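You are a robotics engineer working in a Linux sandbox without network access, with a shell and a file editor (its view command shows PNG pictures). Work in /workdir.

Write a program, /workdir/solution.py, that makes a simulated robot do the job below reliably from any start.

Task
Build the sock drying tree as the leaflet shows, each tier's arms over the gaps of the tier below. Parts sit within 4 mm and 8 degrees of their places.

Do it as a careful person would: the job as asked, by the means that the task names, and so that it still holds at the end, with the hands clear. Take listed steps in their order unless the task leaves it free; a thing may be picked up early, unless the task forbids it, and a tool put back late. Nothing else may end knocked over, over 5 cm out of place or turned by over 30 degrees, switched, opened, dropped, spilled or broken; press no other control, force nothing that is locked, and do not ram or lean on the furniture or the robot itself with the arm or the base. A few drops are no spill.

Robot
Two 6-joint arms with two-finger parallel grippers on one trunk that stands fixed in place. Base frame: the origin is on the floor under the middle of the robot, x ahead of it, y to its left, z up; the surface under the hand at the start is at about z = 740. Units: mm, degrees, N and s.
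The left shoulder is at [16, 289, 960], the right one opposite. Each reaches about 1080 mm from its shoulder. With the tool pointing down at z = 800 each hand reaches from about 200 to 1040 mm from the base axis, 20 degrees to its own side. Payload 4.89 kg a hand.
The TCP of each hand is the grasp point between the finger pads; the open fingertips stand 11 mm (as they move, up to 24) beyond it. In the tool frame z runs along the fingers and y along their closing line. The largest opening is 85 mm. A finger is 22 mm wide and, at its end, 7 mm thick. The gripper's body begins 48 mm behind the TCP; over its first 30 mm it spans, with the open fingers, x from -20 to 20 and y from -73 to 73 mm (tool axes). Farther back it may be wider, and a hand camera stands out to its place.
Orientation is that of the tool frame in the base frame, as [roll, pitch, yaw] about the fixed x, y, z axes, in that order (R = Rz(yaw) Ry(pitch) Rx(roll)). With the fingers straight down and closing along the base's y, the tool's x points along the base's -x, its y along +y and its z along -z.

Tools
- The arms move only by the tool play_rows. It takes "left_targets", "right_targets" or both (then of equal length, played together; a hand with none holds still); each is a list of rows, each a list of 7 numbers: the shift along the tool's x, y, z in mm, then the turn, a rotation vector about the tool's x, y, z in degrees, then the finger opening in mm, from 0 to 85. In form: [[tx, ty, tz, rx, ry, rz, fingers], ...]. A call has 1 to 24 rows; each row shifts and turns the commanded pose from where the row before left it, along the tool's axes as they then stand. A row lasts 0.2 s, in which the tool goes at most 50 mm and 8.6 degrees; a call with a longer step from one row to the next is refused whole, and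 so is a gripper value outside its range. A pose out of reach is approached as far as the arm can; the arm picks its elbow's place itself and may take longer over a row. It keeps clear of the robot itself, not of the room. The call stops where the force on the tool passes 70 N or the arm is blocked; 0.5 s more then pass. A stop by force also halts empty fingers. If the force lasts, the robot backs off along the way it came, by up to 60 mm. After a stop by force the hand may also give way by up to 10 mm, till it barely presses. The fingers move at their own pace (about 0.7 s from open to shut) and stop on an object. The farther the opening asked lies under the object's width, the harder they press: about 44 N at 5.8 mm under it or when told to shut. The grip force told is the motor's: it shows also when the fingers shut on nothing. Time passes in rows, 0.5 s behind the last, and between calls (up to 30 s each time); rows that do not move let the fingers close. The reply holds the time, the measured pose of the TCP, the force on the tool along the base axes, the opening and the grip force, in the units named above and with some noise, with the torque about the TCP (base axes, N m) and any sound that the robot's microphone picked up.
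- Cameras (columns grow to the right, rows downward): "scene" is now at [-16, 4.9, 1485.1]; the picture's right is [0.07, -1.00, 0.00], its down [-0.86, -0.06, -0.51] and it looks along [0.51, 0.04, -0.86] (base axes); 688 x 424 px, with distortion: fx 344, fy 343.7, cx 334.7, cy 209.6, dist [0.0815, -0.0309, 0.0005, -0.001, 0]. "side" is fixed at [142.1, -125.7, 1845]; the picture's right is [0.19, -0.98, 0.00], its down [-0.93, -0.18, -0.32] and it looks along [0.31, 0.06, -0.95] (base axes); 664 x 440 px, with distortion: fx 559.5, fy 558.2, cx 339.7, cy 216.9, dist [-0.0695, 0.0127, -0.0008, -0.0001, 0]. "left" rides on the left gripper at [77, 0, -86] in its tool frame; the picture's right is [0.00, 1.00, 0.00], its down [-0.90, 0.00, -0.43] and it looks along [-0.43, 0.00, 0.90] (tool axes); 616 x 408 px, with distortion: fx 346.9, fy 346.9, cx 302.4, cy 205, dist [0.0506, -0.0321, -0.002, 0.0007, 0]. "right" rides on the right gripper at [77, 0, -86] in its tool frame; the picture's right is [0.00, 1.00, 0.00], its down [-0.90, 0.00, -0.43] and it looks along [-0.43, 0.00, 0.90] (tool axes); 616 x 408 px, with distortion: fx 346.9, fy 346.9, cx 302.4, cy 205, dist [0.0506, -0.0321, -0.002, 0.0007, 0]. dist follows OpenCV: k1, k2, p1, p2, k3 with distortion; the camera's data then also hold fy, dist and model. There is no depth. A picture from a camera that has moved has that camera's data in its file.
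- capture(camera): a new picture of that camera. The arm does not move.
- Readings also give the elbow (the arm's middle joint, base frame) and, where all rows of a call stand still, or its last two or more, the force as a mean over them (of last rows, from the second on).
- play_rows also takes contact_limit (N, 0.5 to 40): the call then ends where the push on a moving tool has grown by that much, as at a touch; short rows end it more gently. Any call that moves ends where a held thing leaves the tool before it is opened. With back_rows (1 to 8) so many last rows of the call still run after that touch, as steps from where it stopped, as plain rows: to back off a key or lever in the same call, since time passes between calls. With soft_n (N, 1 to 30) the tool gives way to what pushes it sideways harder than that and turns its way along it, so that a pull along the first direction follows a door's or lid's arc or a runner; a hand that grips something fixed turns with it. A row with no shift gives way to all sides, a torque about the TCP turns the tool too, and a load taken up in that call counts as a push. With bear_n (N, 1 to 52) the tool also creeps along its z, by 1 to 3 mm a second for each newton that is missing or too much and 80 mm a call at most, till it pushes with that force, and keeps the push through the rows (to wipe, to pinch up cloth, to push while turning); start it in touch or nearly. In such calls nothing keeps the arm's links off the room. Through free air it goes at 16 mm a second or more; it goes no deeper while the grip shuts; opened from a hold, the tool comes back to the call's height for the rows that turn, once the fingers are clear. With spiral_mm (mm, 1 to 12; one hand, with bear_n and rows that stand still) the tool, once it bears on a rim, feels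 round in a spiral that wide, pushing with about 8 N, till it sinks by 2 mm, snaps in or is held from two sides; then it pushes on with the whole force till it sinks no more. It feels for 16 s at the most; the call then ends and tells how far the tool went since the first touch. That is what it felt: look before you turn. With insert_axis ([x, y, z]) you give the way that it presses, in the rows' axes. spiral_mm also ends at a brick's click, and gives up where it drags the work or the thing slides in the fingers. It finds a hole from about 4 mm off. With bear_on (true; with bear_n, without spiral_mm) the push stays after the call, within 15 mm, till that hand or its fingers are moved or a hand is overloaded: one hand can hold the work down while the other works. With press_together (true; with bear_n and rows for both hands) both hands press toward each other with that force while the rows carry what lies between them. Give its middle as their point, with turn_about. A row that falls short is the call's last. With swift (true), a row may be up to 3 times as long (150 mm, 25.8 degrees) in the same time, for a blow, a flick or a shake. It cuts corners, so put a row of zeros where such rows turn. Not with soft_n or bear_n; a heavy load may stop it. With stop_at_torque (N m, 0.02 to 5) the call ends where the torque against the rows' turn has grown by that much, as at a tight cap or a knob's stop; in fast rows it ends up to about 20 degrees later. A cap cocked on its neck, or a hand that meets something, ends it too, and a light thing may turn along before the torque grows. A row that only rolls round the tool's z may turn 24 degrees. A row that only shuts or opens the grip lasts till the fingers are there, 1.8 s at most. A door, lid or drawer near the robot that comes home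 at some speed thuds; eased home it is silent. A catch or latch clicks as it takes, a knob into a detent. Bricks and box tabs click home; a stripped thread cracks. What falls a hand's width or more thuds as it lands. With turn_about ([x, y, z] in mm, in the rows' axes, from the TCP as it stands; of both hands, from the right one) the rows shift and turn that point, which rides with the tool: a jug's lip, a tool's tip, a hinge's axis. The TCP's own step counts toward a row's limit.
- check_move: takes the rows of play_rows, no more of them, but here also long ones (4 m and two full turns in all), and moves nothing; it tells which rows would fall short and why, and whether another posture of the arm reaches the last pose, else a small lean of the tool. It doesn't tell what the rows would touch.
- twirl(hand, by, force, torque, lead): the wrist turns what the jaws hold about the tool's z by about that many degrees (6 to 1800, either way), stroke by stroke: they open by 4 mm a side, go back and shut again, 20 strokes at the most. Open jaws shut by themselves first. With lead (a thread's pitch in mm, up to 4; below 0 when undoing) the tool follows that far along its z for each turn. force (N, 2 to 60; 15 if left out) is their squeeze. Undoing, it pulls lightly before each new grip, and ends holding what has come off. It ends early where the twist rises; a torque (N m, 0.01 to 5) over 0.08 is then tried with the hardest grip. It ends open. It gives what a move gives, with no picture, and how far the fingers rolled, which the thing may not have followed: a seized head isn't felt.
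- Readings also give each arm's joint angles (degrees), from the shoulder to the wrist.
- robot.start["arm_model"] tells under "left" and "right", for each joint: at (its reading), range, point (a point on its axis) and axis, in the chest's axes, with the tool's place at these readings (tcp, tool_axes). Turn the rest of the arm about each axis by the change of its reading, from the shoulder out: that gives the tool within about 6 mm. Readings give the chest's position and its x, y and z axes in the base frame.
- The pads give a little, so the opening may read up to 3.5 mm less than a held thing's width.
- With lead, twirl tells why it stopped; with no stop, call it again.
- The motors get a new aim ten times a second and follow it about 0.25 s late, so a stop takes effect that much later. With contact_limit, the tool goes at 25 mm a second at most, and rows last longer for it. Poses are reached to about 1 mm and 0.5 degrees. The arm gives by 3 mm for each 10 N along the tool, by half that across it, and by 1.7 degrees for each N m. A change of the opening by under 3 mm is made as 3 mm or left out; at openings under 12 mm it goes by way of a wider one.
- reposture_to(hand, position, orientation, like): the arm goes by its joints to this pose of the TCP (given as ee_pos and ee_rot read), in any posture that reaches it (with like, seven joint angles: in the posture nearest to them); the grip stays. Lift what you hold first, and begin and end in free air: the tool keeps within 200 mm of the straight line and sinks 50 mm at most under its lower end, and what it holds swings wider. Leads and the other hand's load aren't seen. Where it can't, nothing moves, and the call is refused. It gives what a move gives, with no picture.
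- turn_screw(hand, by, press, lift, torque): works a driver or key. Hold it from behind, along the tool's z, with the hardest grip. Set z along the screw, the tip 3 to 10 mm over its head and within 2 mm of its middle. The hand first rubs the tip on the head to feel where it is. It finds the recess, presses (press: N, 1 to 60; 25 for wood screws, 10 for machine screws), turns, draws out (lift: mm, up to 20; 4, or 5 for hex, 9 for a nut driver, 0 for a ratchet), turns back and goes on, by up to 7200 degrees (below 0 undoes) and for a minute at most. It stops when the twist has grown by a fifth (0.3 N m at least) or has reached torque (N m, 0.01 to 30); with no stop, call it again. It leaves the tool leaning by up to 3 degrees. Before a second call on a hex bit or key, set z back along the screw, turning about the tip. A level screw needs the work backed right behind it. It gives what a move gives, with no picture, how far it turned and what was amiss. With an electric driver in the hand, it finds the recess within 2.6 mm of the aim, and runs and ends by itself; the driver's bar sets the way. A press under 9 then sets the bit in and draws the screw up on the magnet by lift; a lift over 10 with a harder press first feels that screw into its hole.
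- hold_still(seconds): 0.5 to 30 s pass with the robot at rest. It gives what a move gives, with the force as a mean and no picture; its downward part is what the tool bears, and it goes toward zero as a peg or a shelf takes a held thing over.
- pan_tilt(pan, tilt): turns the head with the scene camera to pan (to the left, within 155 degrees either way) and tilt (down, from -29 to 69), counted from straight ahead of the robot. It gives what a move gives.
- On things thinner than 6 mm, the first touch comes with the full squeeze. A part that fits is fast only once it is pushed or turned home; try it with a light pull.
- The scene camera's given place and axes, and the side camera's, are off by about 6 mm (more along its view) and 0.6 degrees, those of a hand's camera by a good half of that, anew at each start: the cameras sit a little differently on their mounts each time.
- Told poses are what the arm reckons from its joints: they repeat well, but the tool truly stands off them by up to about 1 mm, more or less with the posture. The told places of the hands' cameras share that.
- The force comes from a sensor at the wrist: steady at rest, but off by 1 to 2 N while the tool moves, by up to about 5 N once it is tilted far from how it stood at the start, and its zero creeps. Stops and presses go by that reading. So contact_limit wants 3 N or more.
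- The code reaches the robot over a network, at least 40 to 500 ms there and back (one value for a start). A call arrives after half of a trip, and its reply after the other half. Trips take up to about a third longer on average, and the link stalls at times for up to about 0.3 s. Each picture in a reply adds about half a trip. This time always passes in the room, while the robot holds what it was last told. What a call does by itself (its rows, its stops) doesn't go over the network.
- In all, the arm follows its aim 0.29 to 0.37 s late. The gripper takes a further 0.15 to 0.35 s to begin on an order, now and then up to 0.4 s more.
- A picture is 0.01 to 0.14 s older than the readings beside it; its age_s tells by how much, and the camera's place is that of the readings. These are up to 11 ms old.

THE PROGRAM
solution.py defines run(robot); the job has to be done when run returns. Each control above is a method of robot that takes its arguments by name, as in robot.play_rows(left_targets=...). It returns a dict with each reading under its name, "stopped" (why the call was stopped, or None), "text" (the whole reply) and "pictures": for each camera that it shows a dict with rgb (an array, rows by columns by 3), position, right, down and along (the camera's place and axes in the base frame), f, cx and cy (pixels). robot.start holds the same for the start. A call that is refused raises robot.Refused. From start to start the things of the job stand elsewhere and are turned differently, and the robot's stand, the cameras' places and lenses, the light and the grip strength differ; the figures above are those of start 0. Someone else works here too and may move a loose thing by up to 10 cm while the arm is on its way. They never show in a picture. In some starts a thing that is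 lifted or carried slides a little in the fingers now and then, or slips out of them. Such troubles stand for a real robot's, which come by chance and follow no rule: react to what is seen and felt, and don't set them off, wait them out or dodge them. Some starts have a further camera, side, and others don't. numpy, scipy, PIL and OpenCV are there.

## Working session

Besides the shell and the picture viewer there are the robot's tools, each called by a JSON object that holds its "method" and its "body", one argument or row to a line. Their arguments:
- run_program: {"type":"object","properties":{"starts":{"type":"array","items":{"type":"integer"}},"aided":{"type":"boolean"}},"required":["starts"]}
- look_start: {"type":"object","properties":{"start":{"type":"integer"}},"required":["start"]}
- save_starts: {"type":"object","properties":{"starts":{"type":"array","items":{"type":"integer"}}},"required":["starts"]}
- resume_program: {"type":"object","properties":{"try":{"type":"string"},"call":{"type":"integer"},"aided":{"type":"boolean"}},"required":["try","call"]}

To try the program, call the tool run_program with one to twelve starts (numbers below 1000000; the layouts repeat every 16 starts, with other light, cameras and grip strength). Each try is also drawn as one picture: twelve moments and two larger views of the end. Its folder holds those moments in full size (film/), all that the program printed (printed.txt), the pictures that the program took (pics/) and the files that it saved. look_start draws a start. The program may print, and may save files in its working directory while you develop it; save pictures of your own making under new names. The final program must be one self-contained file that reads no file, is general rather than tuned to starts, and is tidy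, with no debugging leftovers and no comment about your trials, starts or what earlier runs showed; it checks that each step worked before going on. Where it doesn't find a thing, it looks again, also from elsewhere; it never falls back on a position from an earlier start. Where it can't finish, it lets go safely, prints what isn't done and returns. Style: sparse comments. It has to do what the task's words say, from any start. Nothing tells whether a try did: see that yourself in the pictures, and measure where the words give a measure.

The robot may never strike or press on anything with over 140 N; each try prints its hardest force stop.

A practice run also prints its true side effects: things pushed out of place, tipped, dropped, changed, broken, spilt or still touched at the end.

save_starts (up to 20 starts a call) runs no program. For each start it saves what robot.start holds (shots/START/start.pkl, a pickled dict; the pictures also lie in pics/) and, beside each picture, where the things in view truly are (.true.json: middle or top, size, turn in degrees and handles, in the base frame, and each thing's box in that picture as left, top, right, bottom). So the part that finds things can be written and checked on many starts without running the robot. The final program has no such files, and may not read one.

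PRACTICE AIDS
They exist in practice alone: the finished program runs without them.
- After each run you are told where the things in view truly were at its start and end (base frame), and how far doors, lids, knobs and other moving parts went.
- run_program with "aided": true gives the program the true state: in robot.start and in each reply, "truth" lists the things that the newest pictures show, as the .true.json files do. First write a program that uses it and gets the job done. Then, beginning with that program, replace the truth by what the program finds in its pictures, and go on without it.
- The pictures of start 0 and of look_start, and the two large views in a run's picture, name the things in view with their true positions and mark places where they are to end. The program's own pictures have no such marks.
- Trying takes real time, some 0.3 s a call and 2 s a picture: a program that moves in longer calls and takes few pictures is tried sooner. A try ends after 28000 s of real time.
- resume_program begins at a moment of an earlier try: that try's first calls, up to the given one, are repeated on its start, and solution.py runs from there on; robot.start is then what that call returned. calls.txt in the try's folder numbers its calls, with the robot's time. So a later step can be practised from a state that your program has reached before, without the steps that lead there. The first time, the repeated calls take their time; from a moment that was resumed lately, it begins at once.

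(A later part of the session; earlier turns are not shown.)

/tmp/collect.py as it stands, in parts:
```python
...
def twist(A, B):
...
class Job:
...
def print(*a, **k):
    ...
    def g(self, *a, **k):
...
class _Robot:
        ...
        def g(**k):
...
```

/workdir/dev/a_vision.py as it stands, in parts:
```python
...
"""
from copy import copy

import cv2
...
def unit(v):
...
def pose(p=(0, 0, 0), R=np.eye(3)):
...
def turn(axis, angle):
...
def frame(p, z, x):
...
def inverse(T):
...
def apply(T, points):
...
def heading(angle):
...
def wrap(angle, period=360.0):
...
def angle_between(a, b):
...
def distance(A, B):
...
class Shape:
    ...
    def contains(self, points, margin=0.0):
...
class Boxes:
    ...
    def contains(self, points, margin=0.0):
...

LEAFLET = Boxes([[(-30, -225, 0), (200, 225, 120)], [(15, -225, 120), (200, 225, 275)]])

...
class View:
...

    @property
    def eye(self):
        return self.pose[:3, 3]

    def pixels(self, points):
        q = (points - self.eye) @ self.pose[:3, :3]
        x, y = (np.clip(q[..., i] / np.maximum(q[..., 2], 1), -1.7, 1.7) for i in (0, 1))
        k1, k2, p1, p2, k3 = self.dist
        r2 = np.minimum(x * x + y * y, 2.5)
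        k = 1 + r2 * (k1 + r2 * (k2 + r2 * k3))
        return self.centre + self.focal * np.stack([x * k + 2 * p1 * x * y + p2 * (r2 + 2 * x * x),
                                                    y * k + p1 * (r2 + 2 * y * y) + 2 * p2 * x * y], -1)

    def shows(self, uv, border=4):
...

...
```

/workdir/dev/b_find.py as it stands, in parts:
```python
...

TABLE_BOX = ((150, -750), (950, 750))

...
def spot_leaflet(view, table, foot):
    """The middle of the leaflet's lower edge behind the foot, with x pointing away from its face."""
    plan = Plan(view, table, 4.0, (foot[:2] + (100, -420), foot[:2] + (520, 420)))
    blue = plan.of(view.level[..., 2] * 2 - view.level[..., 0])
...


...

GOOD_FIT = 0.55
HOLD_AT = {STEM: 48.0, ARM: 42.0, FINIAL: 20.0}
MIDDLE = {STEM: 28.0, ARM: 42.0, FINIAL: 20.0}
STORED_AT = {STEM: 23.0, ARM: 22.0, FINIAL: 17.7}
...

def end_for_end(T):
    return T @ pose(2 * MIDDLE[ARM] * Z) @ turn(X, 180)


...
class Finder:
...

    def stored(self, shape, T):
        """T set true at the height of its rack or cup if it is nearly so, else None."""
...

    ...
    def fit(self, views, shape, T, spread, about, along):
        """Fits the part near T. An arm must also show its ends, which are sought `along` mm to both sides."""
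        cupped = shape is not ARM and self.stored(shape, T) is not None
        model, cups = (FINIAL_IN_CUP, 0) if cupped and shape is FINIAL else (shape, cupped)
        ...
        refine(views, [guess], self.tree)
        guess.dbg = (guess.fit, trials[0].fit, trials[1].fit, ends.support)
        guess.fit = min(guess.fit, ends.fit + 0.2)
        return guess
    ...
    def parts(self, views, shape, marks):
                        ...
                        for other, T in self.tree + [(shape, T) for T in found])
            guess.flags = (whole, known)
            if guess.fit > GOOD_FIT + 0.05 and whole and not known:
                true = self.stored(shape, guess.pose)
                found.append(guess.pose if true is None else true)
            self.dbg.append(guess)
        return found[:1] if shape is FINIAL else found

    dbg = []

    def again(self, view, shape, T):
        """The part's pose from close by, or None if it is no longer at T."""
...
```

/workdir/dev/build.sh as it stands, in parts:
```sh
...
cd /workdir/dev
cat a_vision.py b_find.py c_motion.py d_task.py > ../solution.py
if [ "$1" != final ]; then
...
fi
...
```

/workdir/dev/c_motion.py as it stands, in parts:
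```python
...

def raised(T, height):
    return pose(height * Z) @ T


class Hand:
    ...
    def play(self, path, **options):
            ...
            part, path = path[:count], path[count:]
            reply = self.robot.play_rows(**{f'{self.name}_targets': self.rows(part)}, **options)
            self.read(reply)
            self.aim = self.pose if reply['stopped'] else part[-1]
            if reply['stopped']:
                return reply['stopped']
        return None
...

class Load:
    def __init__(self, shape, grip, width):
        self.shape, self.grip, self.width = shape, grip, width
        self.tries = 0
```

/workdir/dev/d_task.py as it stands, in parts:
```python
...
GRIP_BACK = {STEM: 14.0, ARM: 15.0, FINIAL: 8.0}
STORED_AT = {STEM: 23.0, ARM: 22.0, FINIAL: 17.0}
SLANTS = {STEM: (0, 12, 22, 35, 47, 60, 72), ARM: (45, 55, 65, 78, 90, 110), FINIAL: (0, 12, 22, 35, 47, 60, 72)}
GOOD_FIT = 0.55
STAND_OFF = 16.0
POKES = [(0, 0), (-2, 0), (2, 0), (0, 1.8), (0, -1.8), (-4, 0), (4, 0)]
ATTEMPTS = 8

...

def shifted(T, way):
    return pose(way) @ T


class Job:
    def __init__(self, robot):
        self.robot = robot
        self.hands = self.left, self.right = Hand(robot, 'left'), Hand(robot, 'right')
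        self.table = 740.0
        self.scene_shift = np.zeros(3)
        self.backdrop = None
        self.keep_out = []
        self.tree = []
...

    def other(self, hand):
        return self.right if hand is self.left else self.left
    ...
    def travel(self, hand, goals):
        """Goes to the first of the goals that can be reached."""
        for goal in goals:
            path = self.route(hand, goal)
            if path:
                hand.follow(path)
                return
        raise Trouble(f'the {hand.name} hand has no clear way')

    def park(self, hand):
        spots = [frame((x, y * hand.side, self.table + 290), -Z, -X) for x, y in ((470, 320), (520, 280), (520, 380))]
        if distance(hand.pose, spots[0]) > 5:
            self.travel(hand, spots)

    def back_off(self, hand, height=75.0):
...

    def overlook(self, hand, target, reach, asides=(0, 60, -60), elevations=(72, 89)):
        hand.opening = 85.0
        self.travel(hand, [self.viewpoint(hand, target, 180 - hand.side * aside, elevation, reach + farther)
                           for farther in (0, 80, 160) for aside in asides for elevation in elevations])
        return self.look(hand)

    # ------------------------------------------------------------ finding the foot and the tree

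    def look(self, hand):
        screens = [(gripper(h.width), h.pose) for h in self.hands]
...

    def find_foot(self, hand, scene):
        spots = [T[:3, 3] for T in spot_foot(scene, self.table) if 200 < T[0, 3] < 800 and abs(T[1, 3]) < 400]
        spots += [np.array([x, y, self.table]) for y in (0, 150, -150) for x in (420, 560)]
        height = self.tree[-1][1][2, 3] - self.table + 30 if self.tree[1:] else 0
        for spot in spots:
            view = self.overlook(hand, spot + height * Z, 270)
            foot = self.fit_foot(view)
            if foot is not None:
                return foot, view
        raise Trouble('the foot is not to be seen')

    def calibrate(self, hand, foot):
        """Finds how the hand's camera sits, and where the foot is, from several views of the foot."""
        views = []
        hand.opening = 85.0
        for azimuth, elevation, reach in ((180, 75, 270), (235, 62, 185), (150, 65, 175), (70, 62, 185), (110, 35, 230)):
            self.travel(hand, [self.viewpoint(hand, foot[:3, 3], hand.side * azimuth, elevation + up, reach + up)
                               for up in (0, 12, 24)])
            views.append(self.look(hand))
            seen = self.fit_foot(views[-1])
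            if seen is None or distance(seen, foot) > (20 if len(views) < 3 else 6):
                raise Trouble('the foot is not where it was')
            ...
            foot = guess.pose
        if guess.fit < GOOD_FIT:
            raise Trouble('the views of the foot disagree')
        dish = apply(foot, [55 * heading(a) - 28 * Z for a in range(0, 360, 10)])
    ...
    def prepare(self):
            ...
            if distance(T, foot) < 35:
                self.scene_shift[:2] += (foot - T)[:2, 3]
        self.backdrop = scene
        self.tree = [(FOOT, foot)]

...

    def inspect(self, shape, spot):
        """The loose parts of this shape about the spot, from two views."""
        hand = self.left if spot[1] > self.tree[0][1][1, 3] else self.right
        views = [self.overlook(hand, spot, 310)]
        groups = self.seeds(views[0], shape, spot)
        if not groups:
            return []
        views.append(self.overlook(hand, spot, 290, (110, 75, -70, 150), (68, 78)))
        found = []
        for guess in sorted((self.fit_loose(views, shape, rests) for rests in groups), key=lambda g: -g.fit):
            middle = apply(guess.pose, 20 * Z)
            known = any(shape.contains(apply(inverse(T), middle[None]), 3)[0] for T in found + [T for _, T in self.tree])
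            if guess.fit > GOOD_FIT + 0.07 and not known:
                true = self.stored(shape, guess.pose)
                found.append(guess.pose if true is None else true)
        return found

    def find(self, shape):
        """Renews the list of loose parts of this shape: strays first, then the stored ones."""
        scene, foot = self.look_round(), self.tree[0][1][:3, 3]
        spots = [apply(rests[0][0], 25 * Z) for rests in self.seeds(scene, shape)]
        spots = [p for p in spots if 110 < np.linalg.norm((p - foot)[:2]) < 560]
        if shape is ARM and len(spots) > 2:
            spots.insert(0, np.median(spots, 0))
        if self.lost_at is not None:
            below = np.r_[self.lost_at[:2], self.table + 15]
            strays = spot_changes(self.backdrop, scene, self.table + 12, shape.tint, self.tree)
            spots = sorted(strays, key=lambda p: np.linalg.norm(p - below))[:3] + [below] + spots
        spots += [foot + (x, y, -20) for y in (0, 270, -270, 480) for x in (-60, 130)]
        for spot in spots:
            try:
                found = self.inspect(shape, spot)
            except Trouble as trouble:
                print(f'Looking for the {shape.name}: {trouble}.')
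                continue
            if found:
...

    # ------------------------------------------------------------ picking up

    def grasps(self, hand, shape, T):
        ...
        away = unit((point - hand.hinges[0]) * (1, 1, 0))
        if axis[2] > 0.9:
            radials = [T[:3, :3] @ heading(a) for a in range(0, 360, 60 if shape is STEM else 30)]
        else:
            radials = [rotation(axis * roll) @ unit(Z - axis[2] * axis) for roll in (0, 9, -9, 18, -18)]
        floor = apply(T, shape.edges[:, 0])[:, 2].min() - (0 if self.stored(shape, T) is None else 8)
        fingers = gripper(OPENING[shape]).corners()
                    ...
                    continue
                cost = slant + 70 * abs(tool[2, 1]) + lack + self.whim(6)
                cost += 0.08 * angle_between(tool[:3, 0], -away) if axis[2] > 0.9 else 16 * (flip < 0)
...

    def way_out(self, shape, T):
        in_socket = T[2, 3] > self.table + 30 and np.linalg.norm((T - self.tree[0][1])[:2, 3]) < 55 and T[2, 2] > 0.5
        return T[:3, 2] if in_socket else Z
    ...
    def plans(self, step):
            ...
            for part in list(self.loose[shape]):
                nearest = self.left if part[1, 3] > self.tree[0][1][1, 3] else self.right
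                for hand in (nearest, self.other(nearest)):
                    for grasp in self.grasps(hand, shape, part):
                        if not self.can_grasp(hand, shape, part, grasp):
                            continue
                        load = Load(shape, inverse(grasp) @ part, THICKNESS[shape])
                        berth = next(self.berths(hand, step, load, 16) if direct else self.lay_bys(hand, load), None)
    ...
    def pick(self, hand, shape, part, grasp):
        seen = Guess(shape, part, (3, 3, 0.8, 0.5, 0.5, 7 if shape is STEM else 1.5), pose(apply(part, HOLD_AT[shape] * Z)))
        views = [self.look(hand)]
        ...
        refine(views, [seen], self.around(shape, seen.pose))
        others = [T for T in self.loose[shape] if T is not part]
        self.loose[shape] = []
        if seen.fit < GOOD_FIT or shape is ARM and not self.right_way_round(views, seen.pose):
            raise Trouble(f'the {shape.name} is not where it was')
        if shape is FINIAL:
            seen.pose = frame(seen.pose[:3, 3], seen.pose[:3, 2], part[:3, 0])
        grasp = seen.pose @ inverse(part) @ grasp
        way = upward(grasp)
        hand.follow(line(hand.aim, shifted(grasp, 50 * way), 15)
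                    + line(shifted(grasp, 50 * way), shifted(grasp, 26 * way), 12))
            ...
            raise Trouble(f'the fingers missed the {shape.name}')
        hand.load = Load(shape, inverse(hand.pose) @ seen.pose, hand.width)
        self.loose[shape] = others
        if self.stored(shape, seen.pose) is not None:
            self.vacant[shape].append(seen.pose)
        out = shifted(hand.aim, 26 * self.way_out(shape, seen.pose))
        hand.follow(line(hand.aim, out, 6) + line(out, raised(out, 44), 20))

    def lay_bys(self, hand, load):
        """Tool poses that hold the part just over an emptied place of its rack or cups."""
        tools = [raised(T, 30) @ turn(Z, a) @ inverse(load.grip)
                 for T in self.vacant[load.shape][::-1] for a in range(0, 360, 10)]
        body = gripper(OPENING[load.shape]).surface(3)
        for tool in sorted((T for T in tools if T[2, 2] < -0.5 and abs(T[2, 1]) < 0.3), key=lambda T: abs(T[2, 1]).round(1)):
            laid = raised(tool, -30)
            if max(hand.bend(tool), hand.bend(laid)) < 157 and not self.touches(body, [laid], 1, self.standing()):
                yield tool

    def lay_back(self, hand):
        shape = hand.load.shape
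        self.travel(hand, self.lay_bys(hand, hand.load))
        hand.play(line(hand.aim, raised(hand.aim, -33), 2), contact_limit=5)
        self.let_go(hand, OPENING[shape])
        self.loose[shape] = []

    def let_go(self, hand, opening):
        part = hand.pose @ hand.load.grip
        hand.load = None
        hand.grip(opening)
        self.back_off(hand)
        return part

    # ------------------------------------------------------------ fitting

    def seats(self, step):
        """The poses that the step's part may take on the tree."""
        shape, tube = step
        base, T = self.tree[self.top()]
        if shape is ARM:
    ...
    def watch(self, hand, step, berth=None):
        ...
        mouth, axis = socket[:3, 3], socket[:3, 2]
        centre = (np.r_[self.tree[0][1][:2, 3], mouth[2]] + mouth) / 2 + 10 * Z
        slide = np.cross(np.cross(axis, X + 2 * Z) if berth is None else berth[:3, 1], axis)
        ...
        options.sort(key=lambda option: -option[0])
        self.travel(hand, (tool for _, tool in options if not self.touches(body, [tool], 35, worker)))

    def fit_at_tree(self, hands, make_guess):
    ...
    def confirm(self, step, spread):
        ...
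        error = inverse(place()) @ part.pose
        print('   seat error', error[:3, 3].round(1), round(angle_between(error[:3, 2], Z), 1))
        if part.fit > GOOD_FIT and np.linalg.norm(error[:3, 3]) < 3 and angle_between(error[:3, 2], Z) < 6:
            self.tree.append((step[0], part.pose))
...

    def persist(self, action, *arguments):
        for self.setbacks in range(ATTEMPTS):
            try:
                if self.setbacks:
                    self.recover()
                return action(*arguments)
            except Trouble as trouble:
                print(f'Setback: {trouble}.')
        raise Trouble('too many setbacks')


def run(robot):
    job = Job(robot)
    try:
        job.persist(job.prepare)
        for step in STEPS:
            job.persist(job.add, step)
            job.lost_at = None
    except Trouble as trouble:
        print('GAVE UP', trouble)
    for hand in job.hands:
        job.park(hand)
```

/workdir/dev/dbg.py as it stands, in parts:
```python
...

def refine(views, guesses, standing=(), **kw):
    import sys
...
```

```bash
cd /workdir/dev; python3 - <<'E'
s=open('b_find.py').read()
s=s.replace("        guess.dbg = (guess.fit, trials[0].fit, trials[1].fit, ends.support)\n","").replace("ends.fit + 0.2)","ends.fit + 0.14)")
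s=s.replace("            guess.flags = (whole, known)\n","").replace("            self.dbg.append(guess)\n","").replace("    dbg = []\n\n","").replace("        self.dbg.append(guess)\n","")
s=s.replace("TABLE_BOX = ((150, -750), (950, 750))","TABLE_BOX = ((150, -650), (850, 650))")
s=s.replace("(foot[:2] + (100, -420)","(foot[:2] + (60, -420)")
open('b_find.py','w').write(s)

s=open('a_vision.py').read()
s=s.replace("LEAFLET = Boxes([[(-30, -225, 0), (200, 225, 120)], [(15, -225, 120), (200, 225, 275)]])",
"LEAFLET = Boxes([[(0.36 * z - 20, -225, z), (210, 225, z + 56)] for z in range(0, 280, 56)])")
open('a_vision.py','w').write(s)

s=open('c_motion.py').read()
s=s.replace("""            reply = self.robot.play_rows(**{f'{self.name}_targets': self.rows(part)}, **options)
""","""            try:
                reply = self.robot.play_rows(**{f'{self.name}_targets': self.rows(part)}, **options)
            except self.robot.Refused as refusal:
                raise Trouble(f'a move of the {self.name} hand was refused: {refusal}') from refusal
""")
s=s.replace('''class Load:
    def __init__(self, shape, grip, width):
        self.shape, self.grip, self.width = shape, grip, width
        self.tries = 0''','''class Load:
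    """A part in the fingers: where it was taken from, and its pose in the tool's frame."""

    def __init__(self, shape, source, tool, width):
        self.shape, self.source, self.width = shape, source, width
        self.grip = inverse(tool) @ source
        self.tries = 0''')
s=s.replace('''def raised(T, height):
    return pose(height * Z) @ T
''','''def shifted(T, way):
    return pose(way) @ T


def raised(T, height):
    return shifted(T, height * Z)


def upward(tool):
    """The way up that leaves a part midway between the open fingers."""
    return unit(Z - tool[2, 1] * tool[:3, 1])
''')
open('c_motion.py','w').write(s)

s=open('d_task.py').read()
s=s.replace("HOLD_AT = {STEM: 48.0, ARM: 42.0, FINIAL: 20.0}\n","").replace("STORED_AT = {STEM: 23.0, ARM: 22.0, FINIAL: 17.0}\n","").replace("GOOD_FIT = 0.55\n","")
s=s.replace("SLANTS = {STEM: (0, 12, 22, 35, 47, 60, 72), ARM: (45, 55, 65, 78, 90, 110), FINIAL: (0, 12, 22, 35, 47, 60, 72)}",
"UPRIGHT_SLANTS = (0, 12, 22, 35, 47, 60, 72, 135)\nSLANTS = {STEM: UPRIGHT_SLANTS, ARM: (45, 55, 65, 78, 90, 110), FINIAL: UPRIGHT_SLANTS}")
s=s.replace("POKES = [(0, 0), (-2, 0)","POKES = [(0, 0), (0, 0), (-2, 0)").replace("ATTEMPTS = 8","ATTEMPTS = 10")
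a=s.index("def end_for_end"); b=s.index("class Job:"); s=s[:a]+s[b:]
s=s.replace("        self.backdrop = None\n","").replace("        self.backdrop = scene\n","")
s=s.replace('''    def other(self, hand):''','''    @property
    def finder(self):
        return Finder(self.table, self.tree)

    @property
    def foot(self):
        return self.tree[0][1][:3, 3]

    def hands_for(self, point):
        """Both hands, the nearer one first."""
        return self.hands if point[1] > self.foot[1] else self.hands[::-1]

    def other(self, hand):''')
s=s.replace("self.tree[0][1][:2, 3]","self.foot[:2]")
# foot
a=s.index("    def find_foot("); b=s.index("    def calibrate(")
s=s[:a]+'''    def find_foot(self, hand, scene):
        spots = [T[:3, 3] for _, T in self.tree[:1]]
        spots += [T[:3, 3] for T in spot_foot(scene, self.table) if T[0, 3] < 700 and abs(T[1, 3]) < 400]
        spots += [np.array([x, y, self.table]) for y in (0, 150, -150) for x in (420, 560)]
        height = self.tree[-1][1][2, 3] - self.table + 30 if self.tree[1:] else 0
        for spot in spots:
            view = self.overlook(hand, spot + height * Z, 270)
            foot = self.fit_foot(view) if view else None
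            if foot is not None:
                return foot, view
        raise Trouble('the foot is not to be seen')

'''+s[b:]
s=s.replace('''        """Goes to the first of the goals that can be reached."""
        for goal in goals:
            path = self.route(hand, goal)
            if path:
                hand.follow(path)
                return
        raise Trouble(f'the {hand.name} hand has no clear way')
''','''        """Goes to the first of the goals that can be reached; tells whether there was one."""
        for goal in goals:
            path = self.route(hand, goal)
            if path:
                hand.follow(path)
                return True
        return False
''')
s=s.replace('''        if distance(hand.pose, spots[0]) > 5:
            self.travel(hand, spots)
''','''        if distance(hand.pose, spots[0]) > 5 and not self.travel(hand, spots):
            raise Trouble(f'the {hand.name} hand has no clear way back')
''')
a=s.index("    def overlook("); b=s.index("    # ------------------------------------------------------------ finding the foot")
s=s[:a]+'''    def overlook(self, hand, target, reach, asides=(0, 60, -60), elevations=(72, 89)):
        """A picture of the target from the first viewpoint that can be reached, or None."""
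        hand.opening = 85.0
        aim = 180 + self.whim(6)
        goals = [self.viewpoint(hand, target, aim - hand.side * aside, elevation, reach + farther)
                 for farther in (0, 40, 80, 160) for aside in asides for elevation in elevations]
        return self.look(hand) if self.travel(hand, goals) else None

'''+s[b:]
a=s.index("        views = []\n        hand.opening = 85.0"); b=s.index("            seen = self.fit_foot(views[-1])")
s=s[:a]+'''        views = []
        for aside, elevation, reach in CALIBRATION_VIEWS:
            view = self.overlook(hand, foot[:3, 3], reach, (aside, aside + 15, aside - 15),
                                 (elevation, elevation + 12, elevation + 24))
            if view is None:
                continue
            views.append(view)
'''+s[b:]
s=s.replace("            seen = self.fit_foot(views[-1])\n","            seen = self.fit_foot(view)\n")
s=s.replace("        if guess.fit < GOOD_FIT:\n            raise Trouble('the views of the foot disagree')","        if len(views) < 3 or guess.fit < GOOD_FIT:\n            raise Trouble('the views of the foot are too few or disagree')")
s=s.replace("STAND_OFF = 16.0\n","CALIBRATION_VIEWS = [(0, 75, 270), (-55, 62, 185), (30, 65, 175), (110, 62, 185), (70, 35, 230)]\nSTAND_OFF = 16.0\n")
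s=s.replace('''                self.scene_shift[:2] += (foot - T)[:2, 3]
''','''                error = (foot - T)[:3, 3] * (1, 1, 0)
                self.scene_shift += error
                self.keep_out = [(shape, shifted(at, error)) for shape, at in self.keep_out]
''')
# loose parts
a=s.index("    def stored(self, shape, T):"); b=s.index("    # ------------------------------------------------------------ picking up")
s=s[:a]+'''    def inspect(self, shape, spot):
        """The loose parts of this shape about the spot, from two views."""
        hand = self.hands_for(spot)[0]
        self.park(self.other(hand))
        first = self.overlook(hand, spot, 310)
        marks = self.finder.marks(first, shape, (spot[:2] - 230, spot[:2] + 230)) if first else []
        second = self.overlook(hand, spot, 290, (110, 75, -70, 150), (68, 78)) if marks else None
        return self.finder.parts([first, second], shape, marks) if second else []

    def likely_spots(self, shape):
        """Where to look: under a slip, where the head camera shows such parts, then all over the table."""
        marks = [T[:3, 3] for T in self.finder.marks(self.look_round(), shape)]
        marks = [p for p in marks if 110 < np.linalg.norm((p - self.foot)[:2]) < 560 and p[0] < self.foot[0] + 220]
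        groups = [[q for q in marks if np.linalg.norm(p - q) < 170] for p in marks]
        places = [] if self.lost_at is None else [np.r_[self.lost_at[:2], self.table + 15]]
        places += [np.mean(group, 0) for group in sorted(groups, key=len, reverse=True)]
        places += [self.foot + (x, y, -20) for y in (0, 170, -170, 340, -340) for x in (-120, 0, 120)]
        spots = []
        for p in places:
            if all(np.linalg.norm(p - q) > 70 for q in spots):
                spots.append(p)
        return spots

    def find(self, shape):
        """Renews the list of loose parts of this shape: strays first, then the stored ones."""
        order = -1 if shape is ARM else 1
        for spot in self.likely_spots(shape):
            found = self.inspect(shape, spot)
            if found:
                found.sort(key=lambda T: (self.finder.stored(shape, T) is not None, order * T[0, 3]))
                self.loose[shape] = found
                return
        raise Trouble(f'no loose {shape.name} is to be seen')

'''+s[b:]
s=s.replace("self.stored(","self.finder.stored(")
s=s.replace("        if axis[2] > 0.9:\n            radials","        if abs(axis[2]) > 0.9:\n            radials")
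s=s.replace("cost = slant + 70 * abs(tool[2, 1]) + lack + self.whim(6)","cost = slant + 70 * abs(tool[2, 1]) + 5 * lack + self.whim(6)")
s=s.replace("np.linalg.norm((T - self.tree[0][1])[:2, 3]) < 55","np.linalg.norm(T[:2, 3] - self.foot[:2]) < 55")
s=s.replace('''                nearest = self.left if part[1, 3] > self.tree[0][1][1, 3] else self.right
                for hand in (nearest, self.other(nearest)):
''','''                for hand in self.hands_for(part[:3, 3]):
''')
s=s.replace("load = Load(shape, inverse(grasp) @ part, THICKNESS[shape])","load = Load(shape, part, grasp, THICKNESS[shape])")
a=s.index("        seen = Guess(shape, part, (3, 3, 0.8"); b=s.index("        way = upward(grasp)\n")
s=s[:a]+'''        others = [T for T in self.loose[shape] if T is not part]
        self.loose[shape] = []
        seen = self.finder.again(self.look(hand), shape, part)
        if seen is None:
            raise Trouble(f'the {shape.name} is not where it was')
        grasp = seen @ inverse(part) @ grasp
'''+s[b:]
s=s.replace("Load(shape, inverse(hand.pose) @ seen.pose, hand.width)","Load(shape, seen, hand.pose, hand.width)").replace("stored(shape, seen.pose)","stored(shape, seen)").replace("append(seen.pose)","append(seen)").replace("way_out(shape, seen.pose)","way_out(seen)").replace("def way_out(self, shape, T)","def way_out(self, T)")
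a=s.index("    def lay_bys("); b=s.index("    def let_go(")
s=s[:a]+'''    def lay_bys(self, hand, load):
        """Tool poses just over a place to put the part down: an emptied place of its rack or cups or,
        for a part that stood on its head, where it was but on its side."""
        shape, source = load.shape, load.source
        places = self.vacant[shape][::-1]
        if source[2, 2] < -0.9:
            lying = [pose(middle(shape, source)) @ turn(Z, a) @ turn(Y, 90) @ pose(-MIDDLE[shape] * Z)
                     for a in range(0, 360, 60)]
            places = [raised(T, lowest(shape, source) - lowest(shape, T @ turn(Z, 60))) for T in lying]
        body = gripper(OPENING[shape]).surface(3)
        tools = [T @ turn(Z, a) @ inverse(load.grip) for T in places for a in range(0, 360, 10)]
        tools = [T for T in tools if T[2, 2] < -0.5 and abs(T[2, 1]) < 0.3]
        for tool in sorted(tools, key=lambda T: abs(T[2, 1]).round(1)):
            over = raised(tool, 30)
            if max(hand.bend(tool), hand.bend(over)) < 157 and not self.touches(body, [tool], 1, self.standing()):
                yield over

    def lay_back(self, hand):
        shape = hand.load.shape
        if not self.travel(hand, self.lay_bys(hand, hand.load)):
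            raise Trouble(f'there is no place to put the {shape.name} down')
        self.set_down(hand, 33)

    def set_down(self, hand, depth):
        hand.play(line(hand.aim, raised(hand.aim, -depth), 2.5), contact_limit=5)
        self.loose[hand.load.shape] = []
        self.lost_at = hand.pose[:3, 3]
        self.let_go(hand, OPENING[hand.load.shape])

'''+s[b:]
s=s.replace('''        part = hand.pose @ hand.load.grip
        hand.load = None
        hand.grip(opening)
        self.back_off(hand)
        return part
''','''        hand.load = None
        hand.grip(opening)
        self.back_off(hand)
''')
s=s.replace("floor = apply(T, shape.edges[:, 0])[:, 2].min() - (0","floor = lowest(shape, T) - (0")
s=s.replace('''        self.travel(hand, (tool for _, tool in options if not self.touches(body, [tool], 35, worker)))
''','''        if not self.travel(hand, (tool for _, tool in options if not self.touches(body, [tool], 35, worker))):
            raise Trouble(f'the {hand.name} camera has no view of the socket')
''')
s=s.replace("        print('   seat error', error[:3, 3].round(1), round(angle_between(error[:3, 2], Z), 1))\n","")
a=s.index("    def persist(")
s=s[:a]+'''    def persist(self, action, *arguments):
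        for attempt in range(ATTEMPTS):
            self.setbacks = attempt
            try:
                if attempt:
                    self.recover()
                return action(*arguments)
            except Trouble as trouble:
                print(f'Setback: {trouble}.')
        raise Trouble('too many setbacks')

    def withdraw(self, hand):
        """Puts down what the hand may still hold and takes it out of the way."""
        if hand.load:
            with suppress(Trouble):
                self.lay_back(hand)
        if hand.load:
            with suppress(Trouble):
                self.travel(hand, [raised(hand.load.source, 40) @ inverse(hand.load.grip)])
            self.set_down(hand, hand.aim[2, 3] - self.table)
        self.park(hand)


def run(robot):
    job = Job(robot)
    try:
        job.persist(job.prepare)
        for step in STEPS:
            job.persist(job.add, step)
            job.lost_at = None
        print('The tree is built.')
    except Trouble as trouble:
        missing = [shape.name for shape, _ in STEPS[len(job.tree[1:]):]]
        print(f'Stopped after {trouble}. Not fitted: {", ".join(missing)}.')
    for hand in job.hands:
        try:
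            job.withdraw(hand)
        except Trouble as trouble:
            print(f'Not cleared away: {trouble}.')
'''
open('d_task.py','w').write(s)
s=open('b_find.py').read()
s=s.replace('''def end_for_end(T):''','''def lowest(shape, T):
    return apply(T, shape.edges[:, 0])[:, 2].min()


def end_for_end(T):''')
open('b_find.py','w').write(s)
s=open('a_vision.py').read()
s=s.replace("from copy import copy\n","from contextlib import suppress\nfrom copy import copy\n")
open('a_vision.py','w').write(s)
E
grep -n "self.stored\|self.around\|right_way_round\|self.tree\[0\]" d_task.py; python3 -m pyflakes --version 2>&1 | head -1
cat > mock.py <<'E'
"""kinematic-only test of the planner: mock.py "[(layout,yaw,dx,dy),..]" """
import sys,pickle,json,time
src=''.join(open('/workdir/dev/%s.py'%f).read() for f in ('a_vision','b_find','c_motion','d_task'))
exec(src)
np.set_printoptions(precision=1,suppress=True,linewidth=200)
def pic(f):
    d=json.load(open(f[:-4]+'.json')); d['rgb']=cv2.imread(f)[:,:,::-1].copy(); return d
class R:
    Refused=KeyError
    def __init__(s,n): s.start=pickle.load(open('/workdir/shots/%d/start.pkl'%n,'rb'))
def play(self,path,**o):
    self.pose=self.aim=path[-1]; self.width=max(self.opening,self.load.width if self.load else 0)
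    j=self.solve(self.pose); self.joints=self.joints if j is None else j
Hand.play=play
Hand.can_follow=lambda self,path: True
def setup(n,yaw,dx=0,dy=0):
    job=Job(R(n)); th=json.load(open('/workdir/shots/%d/pics/000_scene.true.json'%n))['things']
    th+=[t for t in json.load(open('/workdir/shots/%d/pics/000_left.true.json'%n))['things'] if 'stem' in t['name'] and not any(np.allclose(t['centre'],u['centre'],atol=3) for u in th)]
    f=[t for t in th if 'foot' in t['name']][0]
    foot=pose((*f['centre'][:2],776))@turn(Z,f['yaw']+yaw); job.tree=[(FOOT,shifted(foot,(dx,dy,0)))]
    job.right.wall=table_edge(View(pic('/workdir/shots/%d/pics/000_scene.png'%n)),740,foot[:3,3])+25
    job.keep_out=[(LEAFLET,spot_leaflet(View(pic('/workdir/shots/%d/pics/000_scene.png'%n)),740,foot[:3,3]))]
    for t in th:
        c=np.array(t['centre'])
        if t['name']=='wooden arm': d=-heading(wrap(t['yaw'],180)+90); job.loose[ARM].append(frame(c-42*d,d,Z))
        if t['name']=='tree stem': job.loose[STEM].append(pose((*c[:2],763))@turn(Z,t['yaw']))
        if 'finial' in t['name']: job.loose[FINIAL].append(pose((*c[:2],757)))
    job.loose[ARM].sort(key=lambda T:-T[0,3]); job.loose[STEM].sort(key=lambda T:T[0,3])
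    for h in job.hands: job.park(h)
    job.fit_top=lambda *a:None; job.look=lambda h:True
    def pick(hand,shape,part,grasp):
        hand.play([grasp]); hand.opening=0; hand.load=Load(shape,part,grasp,THICKNESS[shape]); hand.play([raised(grasp,70)])
        job.loose[shape]=[T for T in job.loose[shape] if T is not part]; job.vacant[shape].append(part)
    job.pick=pick
    return job
def do(job,step):
    hand,berth=job.fetch(step)
    if berth is None: raise Trouble('NOBERTH')
    job.carry(hand,step,berth); g=hand.load.grip; tool=hand.pose
    hand.play([job.before_socket(hand,step,0)]); part=hand.pose@g; job.let_go(hand,THICKNESS[step[0]]+16); job.tree.append((step[0],part))
    return ' %s%d%s'%(hand.name[0] if (hand.name=='left')==(step[0] is ARM) else '',round(angle_between(g[:3,2],-Z)),'f' if g[0,2]>.1 else '')+('r%d'%np.degrees(np.arcsin(tool[2,1])) if abs(tool[2,1])>.02 else '')
def one(a):
    job=setup(*a); s='%s x%d gap %d '%(a,job.foot[0],-apply(inverse(job.keep_out[0][1]),job.foot)[0]); t=time.process_time()
    try:
      for h in job.hands:
        s+=' cal%d'%sum(bool(job.overlook(h,job.foot,r,(a,a+15,a-15),(e,e+12,e+24))) for a,e,r in CALIBRATION_VIEWS); job.park(h)
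      for step in STEPS:
        if not job.loose[step[0]]: s+=' (none)'; break
        s+=do(job,step)
    except Trouble as e: s+=' TROUBLE %s'%e
    return s+' cpu %.0f'%(time.process_time()-t)
if __name__=='__main__':
    from multiprocessing import Pool
    cv2.setNumThreads(1)
    with Pool(2) as p:
        for s in p.imap(one,eval(sys.argv[1])): print(s,flush=True)
E
timeout 570 python3 mock.py "[(n,0,80,0) for n in range(16)]"
```

```text
38:        return self.tree[0][1][:3, 3]
139:            above = [(shape, pose((T - self.tree[0][1])[:3, 3]) @ P) for shape, P in self.tree[1:]]
python3.13: No module named pyflakes
(0, 0, 80, 0) x493 gap 180  cal5 cal5 0 45 45 45f 0 45 45 45 0 45 45r1 65fr2 12f cpu 7
(1, 0, 80, 0) x424 gap 245  cal5 cal5 0 45 45 45 0 45 45 45 0 45 45 45r-2 12f cpu 4
(2, 0, 80, 0) x616 gap 133  cal5 cal5 0 45 45 45 0 45 45 45r10 0 45 45 45 0 cpu 4
(3, 0, 80, 0) x519 gap 240  cal5 cal5 0 45 45 45 0 45 45 45 0 45 45 45 12f cpu 6
(4, 0, 80, 0) x606 gap 175  cal5 cal5 0 45 45 45 0 45 45 45 0 45 45 45 0 cpu 4
(5, 0, 80, 0) x573 gap 161  cal5 cal5 0 45 45 45r-13 0 45 45 45 0 45 45 45r-13 0 cpu 4
(6, 0, 80, 0) x527 gap 196  cal5 cal5 0 55 65 65 0 65 55 55 0 55 55 65r10 12f cpu 6
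(7, 0, 80, 0) x562 gap 174  cal5 cal5 0 45 45 45f 0 45 45 45 0 45 45 45f 0 cpu 7
(8, 0, 80, 0) x465 gap 221  cal5 cal5 0 45 45 45 0 45 45 45f 0 45 45 45r1 12f cpu 5
(9, 0, 80, 0) x585 gap 148  cal5 cal5 0 45 45 45 0 45 45 45 0 45 45 45 12f cpu 6
(10, 0, 80, 0) x565 gap 192  cal5 cal5 0 45f 45 45 0 45 45 45 0 45 45 45f 0 cpu 5
(11, 0, 80, 0) x695 gap 161  cal5 cal5 0 45 45 45f 0 45 45 45 0 45 45 45f 0 cpu 6
(12, 0, 80, 0) x557 gap 186  cal5 cal5 0 45 45 45 0 45 45 45 0 45 45 45 0 cpu 6
(13, 0, 80, 0) x533 gap 265  cal5 cal5 0 45 45 45 0 45 45 45 0 45 45 45 0 cpu 6
(14, 0, 80, 0) x566 gap 112  cal5 cal5 0 45 45 45 0 45 45 45 0 45 45 45 12f cpu 7
(15, 0, 80, 0) x683 gap 227  cal5 cal5 0 55 55 55 0 55 55 55 0 55 55 55 0 cpu 6
```

```bash
cd /workdir/dev; timeout 570 python3 mock.py "[(n,30,-80,0) for n in (0,3,5,6,9,13,14)]+[(1,0,-25,0),(8,0,-50,0),(14,30,100,0),(2,30,100,0),(9,20,100,0),(11,30,100,0),(15,30,100,0),(6,30,0,-60),(15,30,60,-70)]"
```

```text
(0, 30, -80, 0) x333 gap 340  cal5 cal5 0 45 45 45 0 45 45 45 0 45 45r1 65r-2 12f cpu 6
(3, 30, -80, 0) x359 gap 400  cal5 cal5 0 45 45 45 0 45 45 45 0 45 45 45 12f cpu 7
(5, 30, -80, 0) x413 gap 313  cal5 cal5 0 45 45 45 0 45 45 45 0 45 45 45 0 cpu 5
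(6, 30, -80, 0) x367 gap 356  cal5 cal5 0 55 65 65 0 65 55 55 0 55 55 65 12f cpu 6
(9, 30, -80, 0) x425 gap 306  cal5 cal5 0 45 45 45 0 45 45 45f 0 45 45 45 12f cpu 6
(13, 30, -80, 0) x373 gap 419  cal5 cal5 0 45 45 45 0 45 45 45 0 45 45 45 0 cpu 7
(14, 30, -80, 0) x406 gap 272  cal5 cal5 0 45 45 45 0 45 45 45r-10 0 45 45 45 12f cpu 6
(1, 0, -25, 0) x319 gap 345  cal5 cal5 0 45 45 45 0 45 45 45 0 45 45 45 12f cpu 7
(8, 0, -50, 0) x335 gap 348  cal5 cal5 0 45 45 45 0 45 45 45f 0 45 45 45r1 12f cpu 6
(14, 30, 100, 0) x586 gap 92  cal5 cal5 0 45 TROUBLE the socket is out of reach cpu 4
(2, 30, 100, 0) x636 gap 114  cal5 cal5 0 45 45 45 0 45 45 45 0 45 45 45 0 cpu 6
(9, 20, 100, 0) x605 gap 128  cal5 cal5 0 45 45 45f 0 45 45 45 0 45 45 45f 12f cpu 5
(11, 30, 100, 0) x715 gap 141  cal5 cal5 0 45 45 45 0 45 45 45 0 45 45 45 0 cpu 5
(15, 30, 100, 0) x703 gap 207  cal5 cal5 0 55 55 55 0 55 55 55 0 55 55 55 0 cpu 6
(6, 30, 0, -60) x447 gap 276  cal5 cal5 0 55 65 65 0 65 55 55 0 55 55 65 12f cpu 5
(15, 30, 60, -70) x663 gap 251  cal5 cal5 0 55 55 55 0 55 55 55 0 55 55 55 0 cpu 6
```

```bash
cd /workdir/dev; cat > mock2.py <<'E'
import sys
exec(open('/workdir/dev/mock.py').read().split("if __name__")[0])
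import copy as cp
def stray(job,shape,tilt,rng,dish=False):
    for _ in range(1000):
        p=job.foot+((rng.uniform(-130,130),rng.uniform(-260,30) if shape is ARM else rng.uniform(60,330),0) if not dish else 70*heading(rng.uniform(0,360)))
        T=pose(p)@turn(Z,rng.uniform(0,360))@turn(Y,tilt)@turn(Z,60)@pose(-MIDDLE[shape]*Z)
        T=raised(T,740+(11 if dish else 0)-lowest(shape,T)); pts=apply(T,shape.edges[::5,0])
        if not any(s.contains(apply(inverse(P),pts),-1 if dish else 1).any() for s,P in job.tree[dish:]+job.keep_out) and (dish or np.linalg.norm((pts-job.foot)[:,:2],axis=1).min()>92) and np.linalg.norm((pts-job.foot)[:,:2],axis=1).min()>21: return T
def two(a):
    n,k,tilt,dish=a; rng=np.random.default_rng(n*100+k); job=setup(n,0); step=STEPS[k]; shape=step[0]
    for st in STEPS[:k]: do(job,st)
    job.vacant[shape].append(job.loose[shape][0]); out='%s %s:'%(a,shape.name); t=time.process_time()
    for i in range(8):
        job.loose[shape]=[stray(job,shape,tilt,rng,dish)]
        pl=next(job.plans(step),None)
        if pl is None: out+=' NONE'; continue
        hand,part,grasp,berth=pl; g=inverse(grasp)@part
        out+=' %s%s%d/%.0f'%('' if berth is not None else 'LAY',hand.name[0],round(angle_between(g[:3,2],-Z)),np.linalg.norm(apply(g,HOLD_AT[shape]*Z)))
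    return out+' cpu %.0f'%(time.process_time()-t)
if __name__=='__main__':
    from multiprocessing import Pool
    cv2.setNumThreads(1)
    with Pool(2) as p:
        for s in p.imap(two,eval(sys.argv[1])): print(s,flush=True)
E
timeout 570 python3 mock2.py "[(0,1,89,0),(4,6,89,0),(7,11,89,0),(3,2,84,1),(9,7,84,1),(12,11,84,1),(0,0,66,0),(4,4,66,0),(7,8,66,0),(3,4,113,0),(9,8,113,0),(5,4,90,0),(5,4,180,0),(2,12,88,0),(10,12,88,0),(10,12,180,0)]"
```

```text
(0, 1, 89, 0) arm: r45/23 r45/23 r45/23 r65/20 r45/23 r45/23 r65/20 r45/23 cpu 1
(4, 6, 89, 0) arm: r45/23 l90/20 r45/23 r45/23 r45/23 r45/23 r45/23 r45/23 cpu 1
(7, 11, 89, 0) arm: r45/23 r45/23 r45/23 r78/19 r45/23 r45/23 r78/19 r78/22 cpu 2
(3, 2, 84, 1) arm: r45/23 l45/23 l45/23 r45/23 l110/21 NONE NONE l45/23 cpu 19
(9, 7, 84, 1) arm: NONE NONE NONE NONE NONE NONE NONE NONE cpu 26
(12, 11, 84, 1) arm: NONE l45/23 NONE NONE NONE NONE NONE NONE cpu 20
(0, 0, 66, 0) stem: l12/14 l12/14 l12/14 l22/14 l60/14 l12/14 l12/14 l12/14 cpu 1
(4, 4, 66, 0) stem: l12/14 l12/14 l12/14 l72/14 l12/14 l12/14 l12/14 l12/14 cpu 1
(7, 8, 66, 0) stem: l12/14 l12/14 l12/14 l12/14 l12/14 NONE NONE l12/14 cpu 6
(3, 4, 113, 0) stem: r72/14 l60/14 NONE l60/14 l60/14 l60/14 l60/14 l60/14 cpu 4
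(9, 8, 113, 0) stem: l60/14 NONE l72/14 NONE l60/20 l60/14 l60/14 l60/14 cpu 5
(5, 4, 90, 0) stem: l35/14 l35/14 l35/14 l60/14 l35/14 l60/14 l35/14 l72/14 cpu 1
(5, 4, 180, 0) stem: NONE NONE NONE NONE NONE NONE NONE NONE cpu 7
(2, 12, 88, 0) finial: l47/11 l35/11 l35/11 l35/11 l35/11 l47/22 l35/11 l35/11 cpu 5
(10, 12, 88, 0) finial: l35/11 NONE l35/11 l35/11 l35/11 l35/11 l35/11 l35/11 cpu 13
(10, 12, 180, 0) finial: LAYl135/16 LAYl135/16 LAYl135/16 LAYl135/16 LAYl135/16 LAYl135/16 LAYl135/16 LAYl135/16 cpu 14
```

```bash
cd /workdir/dev
python3 - <<'E'
s=open('dbg.py').read()
s=s.replace("def refine(views, guesses, standing=(), **kw):","_confirm = Job.confirm\ndef _conf(self, step, spread):\n    seats = self.seats(step); part = _confirm(self, step, spread); e = inverse(min(seats, key=lambda T: twist(T, part.pose))) @ part.pose\n    print('   seat', step[0].name, '%.2f' % part.fit, e[:3, 3].round(1), round(angle_between(e[:3, 2], Z), 1)); return part\nJob.confirm = _conf\n\n\ndef refine(views, guesses, standing=(), **kw):")
open('dbg.py','w').write(s)
E
./build.sh; cd ..; python3 -c "import solution" && rm -f log.txt
```

```text
(no output)
```

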